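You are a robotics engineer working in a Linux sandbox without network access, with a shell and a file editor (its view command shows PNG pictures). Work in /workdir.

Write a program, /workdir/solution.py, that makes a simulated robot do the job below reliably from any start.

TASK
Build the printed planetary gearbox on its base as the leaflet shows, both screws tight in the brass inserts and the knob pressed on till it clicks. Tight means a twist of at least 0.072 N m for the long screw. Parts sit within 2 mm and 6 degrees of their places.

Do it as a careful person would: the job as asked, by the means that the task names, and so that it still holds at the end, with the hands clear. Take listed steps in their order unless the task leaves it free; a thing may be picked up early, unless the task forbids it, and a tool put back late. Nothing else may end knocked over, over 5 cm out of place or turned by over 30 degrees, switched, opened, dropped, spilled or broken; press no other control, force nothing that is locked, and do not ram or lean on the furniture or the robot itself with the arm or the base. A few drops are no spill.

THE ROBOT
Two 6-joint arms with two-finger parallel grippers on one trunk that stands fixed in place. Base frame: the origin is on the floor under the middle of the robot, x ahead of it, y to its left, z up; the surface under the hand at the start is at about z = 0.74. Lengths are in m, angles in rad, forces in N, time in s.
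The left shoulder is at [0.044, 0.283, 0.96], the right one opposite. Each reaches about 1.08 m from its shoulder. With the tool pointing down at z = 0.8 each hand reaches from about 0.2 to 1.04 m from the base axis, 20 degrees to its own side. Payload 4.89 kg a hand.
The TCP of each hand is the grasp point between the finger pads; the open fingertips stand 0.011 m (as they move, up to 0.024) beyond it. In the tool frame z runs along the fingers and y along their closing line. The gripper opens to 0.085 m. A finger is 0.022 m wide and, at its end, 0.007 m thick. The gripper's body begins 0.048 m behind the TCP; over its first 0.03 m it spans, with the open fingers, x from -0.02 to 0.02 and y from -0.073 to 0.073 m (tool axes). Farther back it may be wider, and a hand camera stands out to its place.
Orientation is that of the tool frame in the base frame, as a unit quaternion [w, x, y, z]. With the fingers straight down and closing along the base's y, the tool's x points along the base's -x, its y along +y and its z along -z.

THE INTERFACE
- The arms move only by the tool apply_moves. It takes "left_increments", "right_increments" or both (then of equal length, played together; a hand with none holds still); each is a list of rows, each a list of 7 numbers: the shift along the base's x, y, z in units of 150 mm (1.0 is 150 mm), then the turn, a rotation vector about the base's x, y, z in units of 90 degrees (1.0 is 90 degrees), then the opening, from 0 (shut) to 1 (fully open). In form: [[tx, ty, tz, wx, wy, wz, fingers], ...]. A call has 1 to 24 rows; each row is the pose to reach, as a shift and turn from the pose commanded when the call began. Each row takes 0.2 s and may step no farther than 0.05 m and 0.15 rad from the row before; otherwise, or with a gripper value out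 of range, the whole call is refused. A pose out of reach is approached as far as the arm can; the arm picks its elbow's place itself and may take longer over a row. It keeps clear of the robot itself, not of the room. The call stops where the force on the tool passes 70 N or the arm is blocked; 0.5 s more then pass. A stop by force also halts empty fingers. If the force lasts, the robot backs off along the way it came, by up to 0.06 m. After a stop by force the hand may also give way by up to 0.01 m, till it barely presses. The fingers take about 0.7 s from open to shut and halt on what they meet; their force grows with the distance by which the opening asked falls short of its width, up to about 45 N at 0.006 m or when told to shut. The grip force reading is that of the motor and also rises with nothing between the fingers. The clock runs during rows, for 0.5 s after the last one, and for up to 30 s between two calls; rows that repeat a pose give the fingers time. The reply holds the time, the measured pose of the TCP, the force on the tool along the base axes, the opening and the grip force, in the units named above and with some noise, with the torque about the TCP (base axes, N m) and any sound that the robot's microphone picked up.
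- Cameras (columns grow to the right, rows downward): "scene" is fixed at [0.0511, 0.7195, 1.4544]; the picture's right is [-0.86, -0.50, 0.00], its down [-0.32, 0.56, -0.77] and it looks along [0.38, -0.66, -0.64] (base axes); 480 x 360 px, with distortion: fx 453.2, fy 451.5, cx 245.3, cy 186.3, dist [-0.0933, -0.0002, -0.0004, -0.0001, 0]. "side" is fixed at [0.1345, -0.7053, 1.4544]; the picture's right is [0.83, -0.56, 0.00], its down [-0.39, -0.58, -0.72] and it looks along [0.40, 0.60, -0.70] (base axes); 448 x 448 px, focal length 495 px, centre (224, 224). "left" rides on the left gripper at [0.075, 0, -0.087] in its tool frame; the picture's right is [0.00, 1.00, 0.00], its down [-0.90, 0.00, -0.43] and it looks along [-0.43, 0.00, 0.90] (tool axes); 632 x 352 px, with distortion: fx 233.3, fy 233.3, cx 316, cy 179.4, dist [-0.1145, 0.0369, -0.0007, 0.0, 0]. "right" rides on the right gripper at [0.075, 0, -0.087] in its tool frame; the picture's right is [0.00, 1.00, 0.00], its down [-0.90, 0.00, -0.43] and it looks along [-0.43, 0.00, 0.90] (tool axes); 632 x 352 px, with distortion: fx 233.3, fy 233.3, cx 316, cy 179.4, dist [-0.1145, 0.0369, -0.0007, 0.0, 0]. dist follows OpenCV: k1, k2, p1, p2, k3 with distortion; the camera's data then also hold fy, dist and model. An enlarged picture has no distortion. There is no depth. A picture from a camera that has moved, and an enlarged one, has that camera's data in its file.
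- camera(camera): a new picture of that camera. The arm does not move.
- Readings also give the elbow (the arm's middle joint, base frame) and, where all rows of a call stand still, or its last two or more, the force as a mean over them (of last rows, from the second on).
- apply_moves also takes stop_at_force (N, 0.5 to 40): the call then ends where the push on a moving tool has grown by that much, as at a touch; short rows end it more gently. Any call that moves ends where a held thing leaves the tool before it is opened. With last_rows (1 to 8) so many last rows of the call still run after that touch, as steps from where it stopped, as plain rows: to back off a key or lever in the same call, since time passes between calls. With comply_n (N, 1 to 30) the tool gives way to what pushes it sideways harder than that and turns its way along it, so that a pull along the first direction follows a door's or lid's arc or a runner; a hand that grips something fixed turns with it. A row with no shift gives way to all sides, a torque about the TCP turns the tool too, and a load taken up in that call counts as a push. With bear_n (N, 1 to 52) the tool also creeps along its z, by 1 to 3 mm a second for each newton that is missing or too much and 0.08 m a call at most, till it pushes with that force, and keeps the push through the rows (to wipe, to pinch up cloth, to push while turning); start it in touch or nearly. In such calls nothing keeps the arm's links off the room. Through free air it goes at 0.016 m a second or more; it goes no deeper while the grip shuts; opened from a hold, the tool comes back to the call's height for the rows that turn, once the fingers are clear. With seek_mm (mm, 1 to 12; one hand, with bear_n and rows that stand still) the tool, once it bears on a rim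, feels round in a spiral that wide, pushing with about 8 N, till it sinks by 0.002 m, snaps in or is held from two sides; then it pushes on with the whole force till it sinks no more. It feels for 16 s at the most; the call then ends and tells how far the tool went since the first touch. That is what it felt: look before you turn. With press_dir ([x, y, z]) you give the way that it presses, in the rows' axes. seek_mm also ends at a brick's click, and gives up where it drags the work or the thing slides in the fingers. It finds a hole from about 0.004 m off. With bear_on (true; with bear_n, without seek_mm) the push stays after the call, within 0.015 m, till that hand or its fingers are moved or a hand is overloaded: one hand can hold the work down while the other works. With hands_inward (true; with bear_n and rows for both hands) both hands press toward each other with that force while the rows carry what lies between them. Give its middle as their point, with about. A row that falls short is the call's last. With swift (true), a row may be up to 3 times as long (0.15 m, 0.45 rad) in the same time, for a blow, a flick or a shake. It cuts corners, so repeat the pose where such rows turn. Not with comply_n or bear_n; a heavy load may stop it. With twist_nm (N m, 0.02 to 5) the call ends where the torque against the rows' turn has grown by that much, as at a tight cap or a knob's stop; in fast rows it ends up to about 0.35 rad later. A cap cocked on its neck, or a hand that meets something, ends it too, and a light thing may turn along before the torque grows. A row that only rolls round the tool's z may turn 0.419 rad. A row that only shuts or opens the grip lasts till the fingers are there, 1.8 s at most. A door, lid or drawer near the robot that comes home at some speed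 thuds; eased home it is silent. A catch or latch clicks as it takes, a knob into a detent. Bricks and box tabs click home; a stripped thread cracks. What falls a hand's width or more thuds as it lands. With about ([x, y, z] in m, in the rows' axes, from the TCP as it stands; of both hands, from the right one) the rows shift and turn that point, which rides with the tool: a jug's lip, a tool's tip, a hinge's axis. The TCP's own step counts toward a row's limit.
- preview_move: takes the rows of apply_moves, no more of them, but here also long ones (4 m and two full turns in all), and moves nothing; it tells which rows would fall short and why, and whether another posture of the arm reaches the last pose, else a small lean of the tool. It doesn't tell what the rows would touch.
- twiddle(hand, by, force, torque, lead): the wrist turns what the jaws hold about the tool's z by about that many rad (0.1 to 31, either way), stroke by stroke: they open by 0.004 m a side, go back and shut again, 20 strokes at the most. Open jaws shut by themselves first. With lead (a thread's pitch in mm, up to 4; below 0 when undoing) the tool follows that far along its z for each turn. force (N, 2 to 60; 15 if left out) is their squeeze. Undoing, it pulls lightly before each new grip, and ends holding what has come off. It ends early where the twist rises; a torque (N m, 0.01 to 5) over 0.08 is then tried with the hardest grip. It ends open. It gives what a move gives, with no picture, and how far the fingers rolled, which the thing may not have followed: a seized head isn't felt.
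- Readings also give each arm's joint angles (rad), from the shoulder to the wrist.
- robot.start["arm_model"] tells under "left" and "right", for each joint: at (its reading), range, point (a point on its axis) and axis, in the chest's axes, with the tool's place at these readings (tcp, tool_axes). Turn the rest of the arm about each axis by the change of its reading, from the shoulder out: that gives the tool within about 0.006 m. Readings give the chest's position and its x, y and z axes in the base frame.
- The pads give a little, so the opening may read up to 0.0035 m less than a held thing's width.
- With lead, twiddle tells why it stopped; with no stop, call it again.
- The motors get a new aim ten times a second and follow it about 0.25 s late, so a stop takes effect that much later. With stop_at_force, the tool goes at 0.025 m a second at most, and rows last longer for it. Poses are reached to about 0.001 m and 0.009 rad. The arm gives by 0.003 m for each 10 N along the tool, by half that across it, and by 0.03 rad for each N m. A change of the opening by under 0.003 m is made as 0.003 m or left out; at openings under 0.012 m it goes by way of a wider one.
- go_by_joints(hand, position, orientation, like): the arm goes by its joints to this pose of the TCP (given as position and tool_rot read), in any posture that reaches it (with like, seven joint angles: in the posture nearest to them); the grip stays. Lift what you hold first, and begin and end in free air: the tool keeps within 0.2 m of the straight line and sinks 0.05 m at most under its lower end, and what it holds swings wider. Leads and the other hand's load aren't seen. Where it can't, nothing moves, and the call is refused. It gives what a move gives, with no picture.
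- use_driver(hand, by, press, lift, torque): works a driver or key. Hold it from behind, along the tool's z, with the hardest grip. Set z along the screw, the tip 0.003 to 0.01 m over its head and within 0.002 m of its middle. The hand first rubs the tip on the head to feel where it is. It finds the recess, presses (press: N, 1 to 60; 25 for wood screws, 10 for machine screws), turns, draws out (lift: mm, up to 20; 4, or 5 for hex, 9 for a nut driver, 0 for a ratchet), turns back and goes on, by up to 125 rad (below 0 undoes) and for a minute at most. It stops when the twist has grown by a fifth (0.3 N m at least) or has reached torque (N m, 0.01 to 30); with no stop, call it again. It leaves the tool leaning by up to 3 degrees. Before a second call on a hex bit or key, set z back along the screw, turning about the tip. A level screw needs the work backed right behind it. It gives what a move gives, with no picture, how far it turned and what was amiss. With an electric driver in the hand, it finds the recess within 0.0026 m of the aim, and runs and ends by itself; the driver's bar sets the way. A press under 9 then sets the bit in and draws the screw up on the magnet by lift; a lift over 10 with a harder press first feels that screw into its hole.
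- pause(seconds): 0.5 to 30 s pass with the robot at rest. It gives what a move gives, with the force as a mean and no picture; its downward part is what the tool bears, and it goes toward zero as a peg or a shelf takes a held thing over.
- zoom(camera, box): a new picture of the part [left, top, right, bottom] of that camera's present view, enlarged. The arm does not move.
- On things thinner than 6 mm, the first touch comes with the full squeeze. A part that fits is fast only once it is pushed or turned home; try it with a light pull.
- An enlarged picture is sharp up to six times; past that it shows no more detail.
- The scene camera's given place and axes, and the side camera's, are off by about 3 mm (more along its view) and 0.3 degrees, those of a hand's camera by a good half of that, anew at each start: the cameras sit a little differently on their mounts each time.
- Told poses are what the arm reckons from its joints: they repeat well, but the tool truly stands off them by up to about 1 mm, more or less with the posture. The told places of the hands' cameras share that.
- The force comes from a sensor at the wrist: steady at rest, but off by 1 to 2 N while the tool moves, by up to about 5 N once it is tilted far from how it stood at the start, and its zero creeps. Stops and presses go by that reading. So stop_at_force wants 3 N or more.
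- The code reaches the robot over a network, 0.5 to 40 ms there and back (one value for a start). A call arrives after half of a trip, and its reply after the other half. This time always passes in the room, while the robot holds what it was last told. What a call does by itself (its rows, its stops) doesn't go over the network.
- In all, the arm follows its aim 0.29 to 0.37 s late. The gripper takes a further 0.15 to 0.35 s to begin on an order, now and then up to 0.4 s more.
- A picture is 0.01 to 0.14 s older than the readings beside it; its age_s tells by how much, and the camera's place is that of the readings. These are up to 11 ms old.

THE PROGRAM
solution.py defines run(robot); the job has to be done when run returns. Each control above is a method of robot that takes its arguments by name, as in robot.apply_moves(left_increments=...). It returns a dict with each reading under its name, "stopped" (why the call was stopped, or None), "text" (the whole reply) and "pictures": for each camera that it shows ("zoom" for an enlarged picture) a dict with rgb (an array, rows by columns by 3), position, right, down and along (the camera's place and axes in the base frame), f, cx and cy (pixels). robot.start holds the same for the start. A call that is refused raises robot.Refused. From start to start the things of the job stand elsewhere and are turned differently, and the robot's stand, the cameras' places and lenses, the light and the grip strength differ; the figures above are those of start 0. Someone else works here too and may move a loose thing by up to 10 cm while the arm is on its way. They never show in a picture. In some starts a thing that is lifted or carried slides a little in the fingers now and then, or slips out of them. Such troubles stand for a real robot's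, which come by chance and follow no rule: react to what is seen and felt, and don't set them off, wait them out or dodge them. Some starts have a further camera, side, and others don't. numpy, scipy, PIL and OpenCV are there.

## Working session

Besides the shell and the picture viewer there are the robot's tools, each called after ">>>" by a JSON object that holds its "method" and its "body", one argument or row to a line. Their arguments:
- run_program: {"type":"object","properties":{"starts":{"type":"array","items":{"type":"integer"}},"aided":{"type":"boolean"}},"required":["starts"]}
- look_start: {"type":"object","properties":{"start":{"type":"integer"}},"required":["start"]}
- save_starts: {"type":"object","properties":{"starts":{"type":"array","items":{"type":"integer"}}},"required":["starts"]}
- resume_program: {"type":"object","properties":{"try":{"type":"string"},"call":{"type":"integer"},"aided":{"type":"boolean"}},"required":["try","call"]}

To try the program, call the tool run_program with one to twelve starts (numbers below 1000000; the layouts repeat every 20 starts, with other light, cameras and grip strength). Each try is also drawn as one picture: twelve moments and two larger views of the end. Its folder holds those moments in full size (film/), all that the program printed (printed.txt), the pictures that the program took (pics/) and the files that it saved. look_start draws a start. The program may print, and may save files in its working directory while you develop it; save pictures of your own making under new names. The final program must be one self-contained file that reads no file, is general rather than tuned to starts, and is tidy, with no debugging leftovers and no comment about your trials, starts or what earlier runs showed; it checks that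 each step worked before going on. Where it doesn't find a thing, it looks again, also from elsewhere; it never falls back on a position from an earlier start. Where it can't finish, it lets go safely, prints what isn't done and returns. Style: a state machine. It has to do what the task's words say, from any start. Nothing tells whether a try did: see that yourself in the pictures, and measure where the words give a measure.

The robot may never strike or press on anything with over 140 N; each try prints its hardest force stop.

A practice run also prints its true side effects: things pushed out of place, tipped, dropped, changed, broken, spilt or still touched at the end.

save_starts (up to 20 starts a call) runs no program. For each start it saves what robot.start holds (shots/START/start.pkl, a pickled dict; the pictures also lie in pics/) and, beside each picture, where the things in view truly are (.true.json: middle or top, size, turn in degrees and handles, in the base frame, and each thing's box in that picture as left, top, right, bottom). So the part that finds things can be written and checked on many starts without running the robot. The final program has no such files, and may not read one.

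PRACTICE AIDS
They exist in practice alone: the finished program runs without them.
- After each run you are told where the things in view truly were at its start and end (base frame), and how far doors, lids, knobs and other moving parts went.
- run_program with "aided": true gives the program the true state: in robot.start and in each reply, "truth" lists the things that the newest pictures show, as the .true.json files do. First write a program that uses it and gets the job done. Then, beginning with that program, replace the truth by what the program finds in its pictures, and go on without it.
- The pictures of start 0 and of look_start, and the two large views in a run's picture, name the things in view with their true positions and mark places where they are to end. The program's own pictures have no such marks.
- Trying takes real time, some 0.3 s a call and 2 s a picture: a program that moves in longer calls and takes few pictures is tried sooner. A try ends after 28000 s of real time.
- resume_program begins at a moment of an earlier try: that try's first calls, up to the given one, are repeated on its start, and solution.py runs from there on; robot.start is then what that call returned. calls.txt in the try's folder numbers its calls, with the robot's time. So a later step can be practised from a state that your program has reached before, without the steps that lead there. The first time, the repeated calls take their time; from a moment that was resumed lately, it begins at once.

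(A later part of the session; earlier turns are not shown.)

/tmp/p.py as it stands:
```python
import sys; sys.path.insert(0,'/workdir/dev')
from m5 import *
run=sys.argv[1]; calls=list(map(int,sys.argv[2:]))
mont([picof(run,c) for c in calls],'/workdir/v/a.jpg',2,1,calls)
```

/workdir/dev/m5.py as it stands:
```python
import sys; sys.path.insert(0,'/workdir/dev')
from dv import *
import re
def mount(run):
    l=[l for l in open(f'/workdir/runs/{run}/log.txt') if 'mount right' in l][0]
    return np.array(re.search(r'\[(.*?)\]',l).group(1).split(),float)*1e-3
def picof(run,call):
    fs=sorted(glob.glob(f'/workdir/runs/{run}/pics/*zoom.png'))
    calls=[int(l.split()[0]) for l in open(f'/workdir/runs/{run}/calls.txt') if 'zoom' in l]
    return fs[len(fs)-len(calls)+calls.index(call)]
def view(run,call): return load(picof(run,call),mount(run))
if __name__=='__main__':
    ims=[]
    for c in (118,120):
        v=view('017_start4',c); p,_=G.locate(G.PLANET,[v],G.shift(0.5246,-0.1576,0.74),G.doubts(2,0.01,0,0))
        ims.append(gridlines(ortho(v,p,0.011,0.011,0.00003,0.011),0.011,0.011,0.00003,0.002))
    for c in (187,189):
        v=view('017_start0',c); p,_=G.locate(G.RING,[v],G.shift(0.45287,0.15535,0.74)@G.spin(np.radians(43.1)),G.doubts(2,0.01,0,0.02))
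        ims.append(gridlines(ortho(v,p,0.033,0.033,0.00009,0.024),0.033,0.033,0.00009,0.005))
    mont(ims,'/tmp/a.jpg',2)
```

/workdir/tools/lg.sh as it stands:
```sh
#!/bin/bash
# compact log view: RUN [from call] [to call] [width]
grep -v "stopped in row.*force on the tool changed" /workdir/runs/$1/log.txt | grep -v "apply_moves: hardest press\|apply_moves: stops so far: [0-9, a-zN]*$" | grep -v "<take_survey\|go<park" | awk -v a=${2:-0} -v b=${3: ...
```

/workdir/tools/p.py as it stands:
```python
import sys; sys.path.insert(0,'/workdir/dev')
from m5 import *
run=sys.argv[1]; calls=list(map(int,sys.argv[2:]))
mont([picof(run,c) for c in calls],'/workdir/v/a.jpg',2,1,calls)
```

```bash
cd /workdir && tools/lg.sh 022_start48 123 140 170 | grep -v "settle"; for r in runs/022_start4[0-5] runs/022_start51 runs/018_* runs/017_*; do echo $r; awk '/^== insert \[the bearing/ {f=1; printf "  "} /^== (check|recover|choose)/ {if (f) print ""; f=0} f && /err/ { match($0,/err +[-0-9.]+ +[-0-9.]+ +[-0-9.]+/); split(substr($0,RSTART,RLENGTH),a," "); match($0,/F +[-0-9.]+ +[-0-9.]+ +[-0-9.]+/); split(substr($0,RSTART,RLENGTH),b," "); match($0,/\[.*\]/); split(substr($0,RSTART+1,RLENGTH-2),c," "); if ($1 !~ /settle|set_f|rise/) printf "%s:%.1f/%s ", substr($1,1,2) substr($1,index($1,"<")+1,1), c[3], b[4] }' $r/log.txt | cut -c1-260; done
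```

```text
 measure_stack #123 [449.24 -7.18 740.00] yaw 88.5 tilt 0.0 share 0.98 moved -0.05 0.00 0.01
== insert [the bearing in the base] call 123 t=313
 go<insert #124 l [449.10 -7.70 798.30] yaw -16.4 tilt 0.5 err -0.2 -0.3 -0.2 F 0.2 -0.3 0.5 w 22.0 
 go<insert #127 l [449.10 -7.50 794.50] yaw -16.4 tilt 0.5 err -0.6 -0.6 5.5 F 0.0 -0.3 2.1 w 22.0 STOP
 wiggle<insert #128 l [449.20 -7.50 794.40] yaw -16.4 tilt 0.4 err -0.5 -0.6 0.9 F 0.2 -0.7 4.1 w 22.0 
 go<insert #129 l [449.10 -7.30 794.50] yaw -16.4 tilt 0.5 err -0.6 -0.4 5.5 F 0.0 0.0 1.5 w 22.0 STOP
 wiggle<insert #130 l [449.30 -7.10 794.40] yaw -16.6 tilt 0.4 err -0.4 -0.2 0.9 F -0.2 -1.1 3.3 w 22.0 
 go<insert #131 l [449.20 -7.10 794.50] yaw -16.6 tilt 0.5 err -0.5 -0.2 5.5 F 0.2 0.0 1.0 w 22.0 STOP
 #132 apply_moves: the left tool went since the first touch: [-0.0001, -0.0001, 0.0001]
 bear<insert #132 l [449.10 -7.30 794.40] yaw -17.2 tilt 0.7 err -0.6 -0.4 -0.1 F -0.1 0.3 8.1 w 21.7 
 go<insert #133 l [448.60 -7.40 794.60] yaw -16.3 tilt 0.8 err -0.5 -0.1 0.2 F 1.8 2.0 0.1 w 21.7 
 go<insert #134 l [448.70 -7.50 794.60] yaw -16.2 tilt 0.9 err -1.0 -0.6 5.6 F 1.3 2.8 1.4 w 21.7 STOP
 wiggle<insert #135 l [448.60 -8.00 794.40] yaw -16.2 tilt 0.3 err -1.1 -1.1 0.8 F 0.1 0.3 3.6 w 21.7 
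 go<insert #136 l [448.50 -8.00 794.30] yaw -16.2 tilt 0.5 err -1.2 -1.1 5.3 F -0.2 -0.1 1.8 w 21.7 STOP
== release [the bearing in the base] call 136 t=360
 set_fingers<let_go #137 l [448.50 -8.70 794.40] yaw -16.2 tilt 0.5 err 0.0 -0.7 0.1 F 0.5 0.3 0.3 w 27.3 
 go<rise #138 l [448.60 -8.60 823.90] yaw -16.2 tilt 0.5 err 0.1 -0.6 -0.4 F -0.3 -0.0 -0.1 w 27.3 
== press [the bearing in the base] call 138 t=363
 go<press #139 l [449.30 -7.50 805.50] yaw -16.2 tilt 0.5 err 0.1 -0.3 0.0 F 0.5 -0.0 0.8 w 12.1 
 go<press #140 l [449.60 -7.50 797.50] yaw -16.2 tilt 0.5 err 0.4 -0.3 5.0 F 0.0 -0.7 1.8 w 12.1 STOP
runs/022_start40
  goi:799.0/-0.1 goi:794.0/0.7 gop:805.5/-0.1 gop:797.4/0.7 bep:797.3/13.9 gop:825.9/-0.7 
runs/022_start41
  goi:798.3/-0.2 goi:796.1/0.5 wii:794.6/0.0 goi:794.2/1.1 gop:805.3/0.1 gop:797.2/0.6 bep:797.2/14.2 gop:825.8/-0.2 
runs/022_start42
  goi:798.2/-0.1 goi:793.4/0.7 gop:805.8/0.0 gop:796.8/0.8 bep:796.7/14.3 gop:825.4/-0.2 
  goi:873.4/0.1 goi:852.4/0.8 wii:851.3/0.3 goi:850.0/0.9 gop:861.7/0.3 gop:853.0/0.4 bep:853.0/13.8 gop:881.1/-0.1 
runs/022_start43
  goi:798.9/0.4 goi:794.6/1.4 gop:805.6/0.1 gop:797.6/0.9 bep:797.5/14.0 gop:824.9/-0.2 
runs/022_start44
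  goi:799.2/0.3 goi:794.0/1.3 gop:805.5/0.6 gop:797.0/1.4 bep:796.8/14.2 gop:825.3/0.2 
  goi:873.9/0.3 goi:851.4/2.0 wii:851.2/3.6 goi:851.1/1.3 gop:861.2/0.8 gop:856.3/1.8 bep:855.8/13.1 gop:882.1/0.1 
  goi:873.6/1.1 goi:852.6/1.1 wii:852.3/3.6 goi:851.4/1.7 wii:850.3/1.0 goi:849.8/2.0 gop:861.3/0.6 gop:852.9/1.5 bep:852.7/13.4 gop:882.2/0.6 
runs/022_start45
  goi:799.3/-0.2 goi:794.2/0.4 gop:805.2/-0.1 gop:797.0/0.6 bep:797.0/14.3 gop:826.3/-0.4 
  goi:873.7/-0.3 goi:870.0/-0.4 wii:869.2/0.2 goi:851.9/-0.6 wii:851.8/3.1 goi:851.0/0.8 gop:861.9/0.0 gop:856.7/1.0 bep:856.5/13.6 gop:881.5/-0.4 
  goi:873.4/0.2 goi:851.8/0.6 wii:850.5/-0.5 goi:850.0/0.8 gop:861.5/-0.2 gop:852.8/1.3 bep:852.7/13.7 gop:881.1/-0.4 
runs/022_start51
  goi:799.1/-0.1 goi:794.3/0.7 gop:805.1/0.5 gop:797.1/1.4 bep:797.0/13.7 gop:826.2/-0.3 
runs/018_start0
  goi:799.0/0.4 goi:796.2/-0.2 ini:794.2/7.8 goi:794.2/3.4 gop:803.1/-0.2 gop:797.2/0.5 gop:797.1/13.0 gop:857.5/-0.4 
runs/018_start10
  goi:799.2/-0.0 goi:793.9/1.3 gop:803.3/-0.1 gop:796.9/0.9 gop:796.8/12.7 gop:857.6/-0.0 
runs/018_start11
runs/018_start2
  goi:799.0/-0.6 goi:795.4/0.7 ini:794.1/7.5 goi:794.2/1.8 gop:803.3/-0.1 gop:797.2/0.2 gop:797.2/12.9 gop:857.5/0.0 
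  goi:872.7/-0.0 goi:850.2/0.7 gop:859.2/0.6 gop:853.2/0.7 gop:853.1/12.7 gop:913.5/0.1 
runs/018_start4
  goi:798.5/-0.4 goi:793.9/0.3 gop:803.6/-0.2 gop:797.1/0.2 gop:797.0/13.7 gop:857.4/0.0 
runs/018_start6
  goi:799.1/-0.1 goi:794.5/0.5 gop:803.5/0.0 gop:797.5/0.8 gop:797.5/13.7 gop:857.2/0.1 
runs/018_start7
  goi:799.2/-0.1 goi:794.1/0.4 gop:803.9/-0.4 gop:797.4/-0.2 gop:797.3/12.3 gop:857.1/-0.9 
runs/018_start8
  goi:799.9/0.2 goi:793.8/1.0 gop:803.6/0.0 gop:796.9/0.8 gop:796.8/12.1 gop:857.9/0.3 
  goi:871.7/0.2 goi:850.6/1.0 ini:849.7/8.4 goi:849.8/4.2 gop:858.5/0.2 gop:852.9/1.2 gop:852.8/12.8 gop:912.8/0.2 
runs/017_start0
  goi:799.4/0.3 goi:794.1/1.6 gop:803.6/-0.2 gop:797.1/0.9 gop:797.1/13.2 gop:857.3/-0.2 
runs/017_start4
  goi:798.6/-0.0 goi:793.9/0.8 gop:803.5/-0.3 gop:797.1/0.5 gop:797.1/13.8 gop:857.5/-0.2 
runs/017_start7
  goi:800.1/-0.1 goi:794.2/0.6 gop:803.6/-0.6 gop:797.1/0.5 gop:797.1/12.9 gop:857.7/-0.6 
runs/017_start8
```

```bash
cd /workdir && tools/lg.sh 022_start48 274 304 150 | grep -v "settle\|wiggle"; echo ...; tools/lg.sh 022_start48 360 385 200 | grep -v "settle"; echo; tools/lg.sh 022_start48 160 185 150 | grep -v settle
```

```text
 measure_part #275 [434.05 -174.04 746.26] yaw -93.8 tilt 0.1 share 0.72 moved -0.43 -0.97 1.95
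 go<pick #276 r [433.40 -173.60 849.60] yaw 11.1 tilt 0.3 err -0.6 0.5 -0.1 F 0.3 -0.1 -0.0 w 13.6 
 go<pick #280 r [434.10 -173.80 822.70] yaw 11.1 tilt 0.3 err 0.1 0.7 0.0 F 0.0 -0.3 0.4 w 13.6 
 set_fingers<pick #281 r [434.10 -173.80 822.70] yaw 11.1 tilt 0.3 err 0.1 0.7 0.0 F -0.1 -0.4 0.4 w 4.7 
 go<rise #282 r [433.70 -173.80 897.90] yaw 11.1 tilt 0.3 err -0.3 0.7 0.2 F -0.0 -0.2 -0.7 w 4.7 
 measure_grasp #283 [433.42 -174.06 821.18] yaw -93.8 tilt 0.2 share 0.54 moved -0.25 -0.42 -0.29
 measure_grasp #283 [454.43 -169.28 815.02] yaw -93.9 tilt 11.1 share 0.52 moved -0.72 0.10 -0.76
 measure_grasp #283 [436.77 -173.13 813.20] yaw -93.8 tilt 4.2 share 0.64 moved 0.37 -0.06 -0.44
 measure_grasp #283 [434.22 -173.73 819.21] yaw -93.8 tilt 2.2 share 0.64 moved 0.16 -0.18 -0.29
== carry [dowel 1] call 283 t=617
 measure_grasp #285 [438.62 18.70 816.41] yaw -91.2 tilt 0.3 share 0.67 moved -0.11 0.38 0.28
 measure_stack #286 [447.90 -8.09 739.98] yaw 88.8 tilt 0.0 share 0.85 moved -0.15 -0.06 0.00
== insert [dowel 1] call 286 t=621
 go<insert #287 r [416.60 13.80 857.20] yaw 13.7 tilt 3.9 err -0.1 0.7 0.3 F -0.1 -0.3 0.2 w 4.7 
 go<insert #291 r [417.60 12.90 846.40] yaw 13.7 tilt 3.9 err 0.2 0.4 17.5 F 0.5 -0.5 1.3 w 4.7 STOP
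 go<insert #293 r [417.00 13.10 846.60] yaw 13.7 tilt 3.9 err -0.4 0.6 17.7 F -0.1 -0.1 1.4 w 4.7 STOP
 go<insert #295 r [417.40 12.70 846.60] yaw 13.7 tilt 3.9 err -0.0 0.2 17.7 F 0.0 0.0 1.1 w 4.7 STOP
 go<insert #297 r [417.40 12.90 846.50] yaw 13.7 tilt 3.9 err -0.0 0.4 17.6 F 0.0 -0.3 0.8 w 4.7 STOP
 go<insert #299 r [417.10 12.70 846.50] yaw 13.7 tilt 3.9 err -0.3 0.2 17.6 F -0.3 0.6 1.0 w 4.7 STOP
dowel 1: it does not go in
== recover [dowel 1] call 299 t=657
 go<rise #300 r [417.80 13.50 858.50] yaw 13.7 tilt 3.9 err 0.4 1.0 -0.5 F -0.0 -0.3 -0.3 w 4.7 
== carry [dowel 1] call 300 t=659
 measure_grasp #302 [437.82 18.76 816.04] yaw -91.2 tilt 1.2 share 0.68 moved -1.20 -0.24 0.44
 measure_stack #303 [448.06 -7.79 739.98] yaw 88.8 tilt 0.0 share 0.86 moved 0.17 0.30 0.00
== insert [dowel 1] call 303 t=661
 go<insert #304 r [416.80 14.20 856.10] yaw 13.7 tilt 5.0 err 0.1 1.0 -0.3 F 0.0 0.1 0.1 w 4.7 
...
 go<insert #360 r [415.90 13.50 845.70] yaw 13.7 tilt 8.3 err -0.4 0.8 20.0 F 0.4 -0.4 0.8 w 4.7 STOP
dowel 1: it does not go in
== recover [dowel 1] call 360 t=806
 go<rise #361 r [415.90 13.60 855.70] yaw 13.7 tilt 8.3 err -0.4 0.9 -0.1 F -0.2 -0.1 -0.7 w 4.7 
== carry [dowel 1] call 361 t=807
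 measure_grasp #363 [438.33 18.34 816.98] yaw -91.2 tilt 1.0 share 0.78 moved -1.15 -0.10 0.16
 measure_stack #364 [448.39 -7.75 739.96] yaw 88.7 tilt 0.0 share 0.84 moved 0.12 0.17 -0.00
== insert [dowel 1] call 364 t=809
 go<insert #365 r [415.90 13.00 853.60] yaw 13.7 tilt 8.9 err -0.3 0.2 0.2 F 0.3 0.1 0.0 w 4.7 
 go<insert #371 r [416.90 12.10 845.80] yaw 13.7 tilt 8.9 err -0.1 0.5 20.4 F -0.1 -0.4 0.4 w 4.7 STOP
 wiggle<insert #372 r [417.00 12.20 845.80] yaw 13.7 tilt 8.9 err -0.0 0.6 1.0 F -0.3 -0.6 3.0 w 4.7 
 go<insert #373 r [417.00 12.10 845.80] yaw 13.7 tilt 8.9 err -0.0 0.5 20.4 F -0.2 0.0 1.1 w 4.7 STOP
 wiggle<insert #374 r [416.80 11.80 845.70] yaw 13.7 tilt 9.2 err -0.2 0.2 0.9 F -0.3 0.4 3.2 w 4.7 
 go<insert #375 r [416.70 11.70 845.80] yaw 13.7 tilt 9.2 err -0.3 0.1 20.4 F -0.2 0.2 1.4 w 4.7 STOP
 wiggle<insert #376 r [417.30 12.60 844.80] yaw 13.7 tilt 9.2 err 0.3 1.0 0.0 F 0.1 0.2 -0.2 w 4.7 
 go<insert #377 r [417.50 12.70 836.80] yaw 13.7 tilt 9.2 err 0.5 1.1 11.4 F 0.7 0.2 -0.5 w 4.7 STOP
 wiggle<insert #378 r [416.60 12.30 836.60] yaw 13.7 tilt 9.2 err -0.4 0.7 0.8 F 0.5 0.3 0.3 w 4.7 
 go<insert #379 r [416.60 12.60 834.10] yaw 13.7 tilt 8.9 err -0.4 1.0 8.7 F -0.5 -0.1 -1.9 w 4.7 STOP
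dowel 1: it does not go in
== recover [dowel 1] call 379 t=849
 go<rise #380 r [416.30 12.20 855.90] yaw 13.7 tilt 9.0 err -0.7 0.6 0.4 F -0.3 0.3 -4.5 w 4.7 
== carry [dowel 1] call 380 t=851
 measure_grasp #382 [439.26 19.81 817.84] yaw -91.3 tilt 0.4 share 0.43 moved 0.51 0.34 0.25
 measure_grasp #382 [462.63 25.43 829.51] yaw -91.4 tilt 24.7 share 0.20 moved -0.23 0.15 0.24
 measure_grasp #382 [460.75 24.57 835.10] yaw -91.3 tilt 27.4 share 0.30 moved 0.22 -0.14 0.37
 measure_grasp #382 [464.15 25.37 825.25] yaw -91.2 tilt 22.7 share 0.44 moved 0.11 -0.20 0.50
 measure_stack #383 [451.29 -8.00 739.95] yaw 86.5 tilt 0.0 share 0.05 moved 2.90 -0.25 -0.00
dowel 1: the gearbox is not where it was
== recover [dowel 1] call 383 t=853
 go<rise #384 r [429.00 16.80 898.10] yaw 13.6 tilt 9.1 err -0.2 0.9 0.5 F -0.1 -0.3 -4.7 w 4.7 

 set_fingers<let_go #160 l [447.80 -8.50 795.60] yaw -15.6 tilt 0.9 err -0.4 -0.0 0.0 F 0.7 -0.1 1.0 w 45.3 
 go<rise #161 l [447.40 -8.50 825.40] yaw -15.6 tilt 0.9 err -0.8 -0.0 -0.2 F 0.1 0.0 0.2 w 45.3 
== check [the output carrier] call 161 t=401
 go<rise #162 l [447.80 -8.00 855.10] yaw -15.6 tilt 0.9 err -0.4 0.5 -0.5 F 0.3 0.2 0.1 w 45.3 
 check #163 [448.50 -8.26 756.99] yaw 88.8 tilt 0.4 share 0.79 moved 0.03 -0.23 0.03
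== choose [planet 1 of stage 1] call 163 t=403
 plan left [517.03 102.65 767.21] yaw -15.0 tilt 0.0 part [517.03 102.65 739.79] yaw 0.0 tilt 0.0
== pick [planet 1 of stage 1] call 163 t=403
 measure_part #167 [518.04 101.55 739.89] yaw 0.0 tilt 0.8 share 0.97 moved 1.01 -1.10 0.10
 go<pick #168 l [517.60 101.70 779.70] yaw -10.0 tilt 0.4 err -0.4 0.2 -0.6 F 0.8 -0.1 0.5 w 25.1 
 go<pick #171 l [518.20 101.40 766.90] yaw -10.0 tilt 0.4 err -0.4 0.5 -0.4 F 0.1 -0.1 0.7 w 25.1 
 set_fingers<pick #172 l [518.20 101.40 767.00] yaw -10.0 tilt 0.4 err -0.4 0.5 -0.3 F 0.1 -0.2 0.7 w 0.0 
planet 1 of stage 1: the fingers did not close on it
== recover [planet 1 of stage 1] call 172 t=416
 set_fingers<recover #173 l [518.20 101.40 767.00] yaw -10.0 tilt 0.4 err -0.4 0.5 -0.3 F 0.1 -0.2 0.7 w 24.8 
 go<recover #174 l [518.10 101.30 807.60] yaw -10.0 tilt 0.4 err -0.5 0.4 0.3 F 0.1 0.0 0.1 w 24.8 
== choose [planet 1 of stage 1] call 174 t=420
== search [planet 1 of stage 1] call 174 t=420
 inspect #183 [527.58 92.88 746.00] yaw 0.0 tilt 0.0 share 0.00 moved 9.57 -8.57 -2.50
 go<rise #184 r [523.90 93.30 1119.80] yaw -51.4 tilt 0.1 err -0.3 -0.3 -0.2 F -0.4 -0.0 0.5 w 85.3 
```

```bash
cd /workdir && tools/lg.sh 022_start43 42 150 150 | grep -v "settle\|wiggle\|go<"; python tools/p.py 022_start43 79 81 85 87
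```

```text
 calibrate #42 [537.57 30.62 740.01] yaw 171.6 tilt 0.0 share 0.96 moved -0.02 -0.00 0.01
 base [537.59 30.62 740.00] yaw 171.6 tilt 0.0
 rack [398.65 -100.61 734.11] yaw -80.9 tilt 0.0
 block [501.52 -319.12 738.39] yaw 101.6 tilt 0.0
 board [321.87 202.47 738.23] yaw 81.9 tilt 0.0
 bearing [341.62 136.35 747.00] yaw 0.0 tilt 0.0
 bearing [286.04 144.00 747.69] yaw -0.0 tilt 0.0
 output carrier [478.32 -111.34 734.33] yaw 28.6 tilt 0.0
 middle carrier [318.65 -190.04 743.24] yaw -84.9 tilt 47.5
 planet [458.70 352.27 736.25] yaw 0.0 tilt 0.0
 planet [459.30 160.97 735.86] yaw 0.0 tilt 0.0
 planet [424.10 3.76 735.92] yaw 0.0 tilt 0.0
 planet [442.21 224.81 736.62] yaw 0.0 tilt 0.0
 planet [316.76 356.27 737.75] yaw 0.0 tilt 0.0
 planet [568.28 124.35 736.39] yaw -0.0 tilt 0.0
 ring [604.79 342.52 735.28] yaw 77.3 tilt 0.0
 ring [343.01 24.72 734.70] yaw 10.7 tilt 0.0
 sun gear [572.33 -216.38 738.68] yaw -0.0 tilt 0.0
 cover [568.17 -83.70 743.97] yaw 11.9 tilt 0.0
 knob [466.30 -177.04 734.12] yaw 0.0 tilt 0.0
 driver [500.36 -319.62 738.88] yaw 11.3 tilt 0.0
 dowel [390.34 -48.77 740.11] yaw -80.9 tilt 0.0
 dowel [395.88 -83.33 740.11] yaw -80.9 tilt 0.0
 screw [401.42 -117.89 740.11] yaw -80.9 tilt 0.0
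 screw [406.96 -152.45 740.11] yaw -80.9 tilt 0.0
 mount right [0.8318 0.7019 -6.3261 -0.422 0.4677 0.5049 1.0051]
 mount left [1.7788 -0.0002 -2.4025 1.8766 0.1086 0.4361 1.2348]
== choose [the bearing in the base] call 42 t=104
 plan left [341.62 136.35 773.03] yaw -15.0 tilt 0.0 part [341.62 136.35 747.00] yaw 0.0 tilt 0.0
== pick [the bearing in the base] call 42 t=104
 measure_part #46 [340.89 136.59 750.08] yaw 0.0 tilt 3.2 share 0.40 moved -0.73 0.24 3.09
the bearing in the base: it is not where it was
== recover [the bearing in the base] call 46 t=112
== choose [the bearing in the base] call 47 t=114
== search [the bearing in the base] call 47 t=114
 inspect #55 [339.94 137.35 753.08] yaw 160.0 tilt 0.1 share 0.89 moved -1.68 1.00 -1.92
== choose [the bearing in the base] call 55 t=134
 plan right [339.92 137.33 779.11] yaw 10.0 tilt 0.1 part [339.94 137.35 753.08] yaw 160.0 tilt 0.1
== pick [the bearing in the base] call 55 t=134
 measure_part #59 [339.97 137.34 753.04] yaw 160.0 tilt 0.2 share 0.90 moved 0.03 -0.00 -0.04
 set_fingers<pick #62 r [339.90 137.70 779.00] yaw 10.1 tilt 0.3 err -0.1 0.4 -0.1 F -0.0 -0.1 0.3 w 22.1 
 measure_grasp #64 [339.93 137.74 793.51] yaw 160.0 tilt 0.3 share 0.96 moved 0.10 0.11 0.28
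== carry [the bearing in the base] call 64 t=155
 measure_grasp #66 [558.36 36.52 814.88] yaw 164.0 tilt 0.3 share 0.93 moved -0.28 0.37 -0.23
 measure_stack #67 [538.30 31.01 739.99] yaw 171.5 tilt 0.0 share 0.91 moved 0.71 0.39 -0.01
== insert [the bearing in the base] call 67 t=159
== release [the bearing in the base] call 69 t=164
 set_fingers<let_go #70 r [538.70 31.10 794.60] yaw 14.0 tilt 0.9 err 0.2 0.3 0.0 F 0.2 -0.2 0.5 w 26.7 
== press [the bearing in the base] call 71 t=167
 bear<press #74 r [538.20 31.40 797.50] yaw 14.0 tilt 0.3 err -0.1 0.4 -0.1 F -3.7 -2.4 14.0 w 12.9 
== check [the bearing in the base] call 75 t=176
 check #77 [538.44 30.83 766.58] yaw 164.0 tilt 0.2 share 1.00 moved 0.15 -0.18 0.59
== choose [the output carrier] call 77 t=177
 plan right [478.32 -111.34 772.47] yaw 13.6 tilt 0.0 part [478.32 -111.34 734.33] yaw 28.6 tilt 0.0
== pick [the output carrier] call 77 t=177
 measure_part #81 [476.87 -111.20 734.99] yaw 29.0 tilt 1.4 share 0.34 moved -1.45 0.14 0.67
the output carrier: it is not where it was
== recover [the output carrier] call 81 t=182
== choose [the output carrier] call 82 t=184
== search [the output carrier] call 82 t=184
 inspect #88 [477.03 -110.14 780.02] yaw -112.7 tilt 179.8 share 0.85 moved -1.28 1.20 20.02
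== choose [the output carrier] call 88 t=193
 plan right [487.98 -101.27 771.38] yaw 39.0 tilt 51.3 part [477.03 -110.14 780.02] yaw -112.7 tilt 179.8
== pick [the output carrier] call 88 t=193
 measure_part #92 [476.62 -110.00 779.60] yaw -30.5 tilt 179.1 share 0.85 moved -0.41 0.14 -0.42
 set_fingers<pick #95 r [487.80 -101.30 771.80] yaw 38.2 tilt 51.0 err 0.1 0.1 0.9 F -0.0 1.1 0.7 w 39.9 
 measure_grasp #97 [477.07 -109.57 819.50] yaw -69.0 tilt 178.5 share 0.69 moved 0.32 0.48 0.20
== carry [the output carrier] call 97 t=240
== set_down [the output carrier] call 97 t=240
 set_fingers<let_go #102 r [386.50 -267.90 814.80] yaw -90.0 tilt 101.0 err -0.4 0.7 -0.1 F 0.4 0.6 -3.1 w 44.9 
== search [the output carrier] call 103 t=264
 inspect #110 [384.87 -256.61 759.72] yaw -176.7 tilt 90.6 share 0.13 moved -2.13 -3.72 -0.28
 inspect #133 [389.78 -224.50 775.14] yaw -51.2 tilt 179.4 share 0.83 moved -1.65 0.24 15.14
== choose [the output carrier] call 133 t=370
 plan right [387.23 -241.91 761.38] yaw -98.4 tilt 58.0 part [389.78 -224.50 775.14] yaw -51.2 tilt 179.4
== pick [the output carrier] call 133 t=370
 measure_part #137 [390.39 -224.78 774.00] yaw -99.6 tilt 179.7 share 0.84 moved 0.61 -0.28 -1.14
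 set_fingers<pick #140 r [386.60 -238.20 766.20] yaw -104.8 tilt 36.8 err -0.2 0.1 0.1 F -0.2 -0.3 -1.2 w 39.9 
 measure_grasp #142 [390.41 -225.06 813.90] yaw -94.4 tilt 179.6 share 0.94 moved 0.20 -0.33 0.00
== carry [the output carrier] call 142 t=418
== set_down [the output carrier] call 142 t=418
 set_fingers<let_go #146 r [478.30 -95.90 785.90] yaw -59.8 tilt 78.9 err 0.1 0.5 0.0 F -0.9 1.3 -2.0 w 45.5 
== search [the output carrier] call 147 t=435Traceback (most recent call last):
  File "/workdir/tools/p.py", line 4, in <module>
    mont([picof(run,c) for c in calls],'/workdir/v/a.jpg',2,1,calls)
          ~~~~~^^^^^^^
  File "/workdir/dev/m5.py", line 10, in picof
    return fs[len(fs)-len(calls)+calls.index(call)]
                                 ~~~~~~~~~~~^^^^^^
ValueError: 85 is not in list
```

```bash
cd /workdir && tools/lg.sh 022_start45 333 395 170 | grep -v "settle\|wiggle"; echo; tools/lg.sh 022_start40 326 334 250; tools/lg.sh 022_start51 324 331 250
```

```text
 check #333 [438.05 4.78 802.50] yaw -33.8 tilt 0.1 share 0.87 moved -1.27 1.33 0.62
== choose [planet 3 of stage 2] call 333 t=661
 plan right [327.60 160.03 769.88] yaw 15.0 tilt 7.2 part [332.69 161.40 740.63] yaw 0.0 tilt 0.0
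== pick [planet 3 of stage 2] call 333 t=661
 measure_part #337 [332.29 162.25 741.44] yaw -0.0 tilt 6.0 share 0.56 moved -0.40 0.85 0.81
 go<pick #338 r [324.50 158.50 783.00] yaw 12.6 tilt 3.6 err -1.0 -0.0 0.3 F 0.8 0.2 -0.5 w 24.3 
 go<pick #340 r [325.50 159.10 770.50] yaw 12.6 tilt 3.6 err -0.2 -0.0 0.4 F 0.6 -0.2 -0.3 w 24.3 
 set_fingers<pick #341 r [325.40 159.10 770.50] yaw 12.6 tilt 3.7 err -0.3 -0.0 0.4 F 0.6 -0.2 -0.2 w 16.8 
 go<rise #342 r [324.60 159.60 810.10] yaw 12.6 tilt 3.6 err -1.1 0.5 0.0 F 0.4 -0.3 -0.8 w 16.8 
 measure_grasp #343 [331.50 162.60 778.96] yaw -5.2 tilt 6.2 share 0.11 moved -0.07 -0.07 -2.09
 measure_grasp #343 [326.09 160.82 790.42] yaw -5.8 tilt 30.7 share 0.24 moved 0.06 -0.14 0.10
 measure_grasp #343 [326.24 160.79 791.01] yaw -5.9 tilt 33.0 share 0.19 moved -0.02 -0.21 0.54
 measure_grasp #343 [325.26 160.77 789.51] yaw -5.6 tilt 23.9 share 0.16 moved 0.01 -0.08 0.57
planet 3 of stage 2: it is not clear how it sits in the fingers
== recover [planet 3 of stage 2] call 343 t=677
 go<rise #344 r [324.40 159.40 847.30] yaw 12.6 tilt 3.7 err -1.3 0.3 0.3 F 0.5 -0.0 -0.7 w 16.8 
== carry [planet 3 of stage 2] call 344 t=680
 measure_grasp #346 [446.83 2.72 857.34] yaw 115.9 tilt 0.7 share 0.09 moved -0.21 -0.09 1.74
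 measure_grasp #346 [446.25 3.15 864.50] yaw 115.8 tilt 28.0 share 0.18 moved -0.18 -0.30 0.58
 measure_grasp #346 [445.41 4.25 862.97] yaw 115.8 tilt 25.6 share 0.17 moved -0.26 0.01 0.30
 measure_grasp #346 [444.77 4.98 861.43] yaw 115.9 tilt 23.3 share 0.16 moved -0.15 -0.06 0.02
planet 3 of stage 2: it is not clear how it sits in the fingers
== recover [planet 3 of stage 2] call 346 t=686
 go<rise #347 r [450.10 -0.40 885.30] yaw 133.5 tilt 8.1 err -0.6 0.2 0.3 F 0.2 -0.2 0.2 w 16.8 
== carry [planet 3 of stage 2] call 347 t=688
 measure_grasp #349 [446.83 2.72 857.27] yaw 115.9 tilt 0.6 share 0.07 moved -0.20 -0.09 1.67
 measure_grasp #349 [443.25 6.28 857.34] yaw 115.7 tilt 28.3 share 0.18 moved -0.36 -0.15 0.07
 measure_grasp #349 [445.36 4.13 863.02] yaw 115.8 tilt 25.9 share 0.19 moved -0.31 -0.12 0.35
 measure_grasp #349 [444.42 4.97 861.53] yaw 115.8 tilt 23.5 share 0.13 moved -0.49 -0.08 0.11
planet 3 of stage 2: it is not clear how it sits in the fingers
== recover [planet 3 of stage 2] call 349 t=690
 go<rise #350 r [450.10 -0.40 885.30] yaw 133.5 tilt 8.1 err -0.6 0.2 0.3 F 0.1 -0.2 0.1 w 16.8 
== set_down [planet 3 of stage 2] call 350 t=691
 go<set_down #352 r [289.50 -173.10 770.50] yaw 30.0 tilt 8.1 err -0.4 0.2 2.8 F 0.9 -0.2 0.4 w 16.8 STOP
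 set_fingers<let_go #353 r [289.50 -173.10 770.50] yaw 30.0 tilt 8.1 err -0.4 0.2 0.0 F 1.0 -0.3 0.0 w 22.5 
 go<rise #354 r [289.30 -173.10 800.40] yaw 30.0 tilt 8.1 err -0.6 0.2 -0.1 F 0.5 -0.8 -0.2 w 22.5 
== search [planet 3 of stage 2] call 354 t=703
 inspect #360 [297.66 -168.40 739.85] yaw -158.0 tilt 0.3 share 0.87 moved 3.66 2.60 -8.65
== choose [planet 3 of stage 2] call 360 t=713
 plan right [297.80 -168.45 767.27] yaw 22.0 tilt 0.3 part [297.66 -168.40 739.85] yaw -158.0 tilt 0.3
== pick [planet 3 of stage 2] call 360 t=713
 measure_part #364 [297.75 -168.80 740.49] yaw -158.0 tilt 1.5 share 0.85 moved 0.09 -0.40 0.64
 go<pick #365 r [296.60 -168.70 781.00] yaw 15.7 tilt 0.5 err -1.1 -0.1 0.1 F 0.6 0.2 -0.8 w 24.9 
 go<pick #368 r [297.70 -168.80 767.70] yaw 15.7 tilt 0.5 err -0.7 0.3 -0.2 F 0.5 -0.2 -0.2 w 24.9 
 set_fingers<pick #369 r [297.70 -168.80 767.70] yaw 15.7 tilt 0.5 err -0.7 0.3 -0.2 F 0.4 -0.2 -0.1 w 17.1 
 go<rise #370 r [297.50 -168.60 807.60] yaw 15.7 tilt 0.5 err -0.9 0.5 -0.3 F 0.3 -0.3 -0.6 w 17.1 
 measure_grasp #371 [297.51 -168.97 780.85] yaw -164.3 tilt 0.4 share 0.77 moved -0.02 -0.31 0.46
== carry [planet 3 of stage 2] call 371 t=732
 measure_grasp #373 [468.43 -28.68 857.80] yaw 116.0 tilt 0.7 share 0.84 moved -0.19 -0.21 0.25
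 measure_stack #374 [452.89 4.75 739.87] yaw 89.8 tilt 0.0 share 0.53 moved -1.48 2.36 -0.01
 measure_carrier #374 [452.98 3.98 781.15] yaw 54.7 tilt 0.0 share 0.49 moved 0.19 -0.73 0.02
== insert [planet 3 of stage 2] call 374 t=737
 go<insert #375 r [461.70 -13.50 851.90] yaw -65.0 tilt 1.2 err 1.7 -4.3 9.5 F 0.1 -0.5 1.0 w 17.1 STOP
planet 3 of stage 2: it met something on the way down
== recover [planet 3 of stage 2] call 375 t=740
 go<rise #376 r [461.90 -13.20 852.00] yaw -65.0 tilt 1.1 err -0.1 -0.1 0.1 F 0.1 -0.5 0.2 w 17.1 
== carry [planet 3 of stage 2] call 376 t=741
 measure_grasp #379 [449.93 7.23 857.70] yaw -65.4 tilt 1.1 share 0.50 moved -0.72 -0.24 0.10
 measure_grasp #379 [451.03 4.79 855.74] yaw -65.6 tilt 20.6 share 0.25 moved -0.67 -0.43 -0.33
 measure_grasp #379 [451.55 3.65 857.12] yaw -65.7 tilt 23.1 share 0.20 moved -0.67 -0.43 -0.06
 measure_grasp #379 [450.59 5.76 854.57] yaw -65.6 tilt 18.6 share 0.27 moved -0.61 -0.61 -0.39
 measure_stack #380 [453.16 5.11 739.87] yaw 89.6 tilt 0.0 share 0.70 moved 0.27 0.36 0.00
 measure_carrier #380 [453.18 4.30 781.18] yaw 55.3 tilt 0.1 share 0.57 moved -0.07 -0.04 0.03
== insert [planet 3 of stage 2] call 380 t=749
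 go<insert #381 r [459.10 -9.80 842.30] yaw 113.2 tilt 0.4 err -0.8 -0.3 0.0 F 0.3 -0.3 -0.4 w 17.1 
 go<insert #383 r [459.90 -9.70 829.20] yaw 113.2 tilt 0.4 err -0.4 -0.4 5.9 F 0.3 -0.1 0.6 w 17.1 STOP
== release [planet 3 of stage 2] call 383 t=757
 set_fingers<let_go #384 r [459.90 -9.70 829.20] yaw 113.3 tilt 0.3 err -0.4 -0.4 0.0 F 0.6 -0.3 0.0 w 21.9 
 go<rise #385 r [459.50 -9.40 859.10] yaw 113.3 tilt 0.3 err -0.8 -0.1 -0.1 F 0.5 -0.6 -0.3 w 21.9 
== check [planet 3 of stage 2] call 385 t=761
 go<rise #386 r [459.60 -9.50 889.10] yaw 113.3 tilt 0.3 err -0.7 -0.2 -0.1 F 0.2 -0.5 -0.1 w 21.9 
 check #387 [459.09 -9.29 802.49] yaw -66.8 tilt 0.3 share 0.69 moved -0.51 -0.04 0.62
== choose [the upper ring] call 387 t=762
 plan right [556.23 -25.63 768.53] yaw 107.0 tilt 0.0 part [556.23 -25.63 741.05] yaw 17.0 tilt 0.0
== pick [the upper ring] call 387 t=762
 measure_part #391 [555.20 -25.38 740.32] yaw 17.0 tilt 0.3 share 0.92 moved -1.03 0.25 -0.73
 go<pick #392 r [554.80 -25.70 787.90] yaw 107.0 tilt 0.4 err -0.4 -0.4 0.1 F 0.6 -0.3 -0.2 w 70.8 
 go<pick #395 r [555.40 -25.20 768.00] yaw 107.0 tilt 0.4 err -0.3 -0.6 0.2 F 0.6 -0.2 -0.1 w 70.8 

== recover [the middle carrier] call 331 t=810
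 go<recover #332 r [632.70 173.30 1048.50] yaw -0.2 tilt 0.5 err -0.1 0.6 -0.1 F -0.0 0.8 -0.7 w 85.2 
== choose [the middle carrier] call 332 t=812
== search [the middle carrier] call 332 t=812
 inspect #324 [398.27 -55.26 737.18] yaw 0.0 tilt 0.5 share 0.30 moved 1.42 7.54 -35.32
== choose [dowel 2] call 324 t=688
 plan right [400.82 -55.17 819.95] yaw 0.0 tilt 6.6 part [398.27 -55.26 737.18] yaw 0.0 tilt 0.5
== pick [dowel 2] call 324 t=688
 measure_part #328 [393.55 -52.34 737.31] yaw -0.0 tilt 0.6 share 0.19 moved -4.72 2.91 0.12
dowel 2: it is not where it was
== recover [dowel 2] call 328 t=704
 go<recover #329 r [386.60 -55.40 933.50] yaw 0.0 tilt 6.5 err -0.9 -0.3 -0.7 F 0.2 -0.3 -0.2 w 13.6 
== choose [dowel 2] call 329 t=706
== search [dowel 2] call 329 t=706
```

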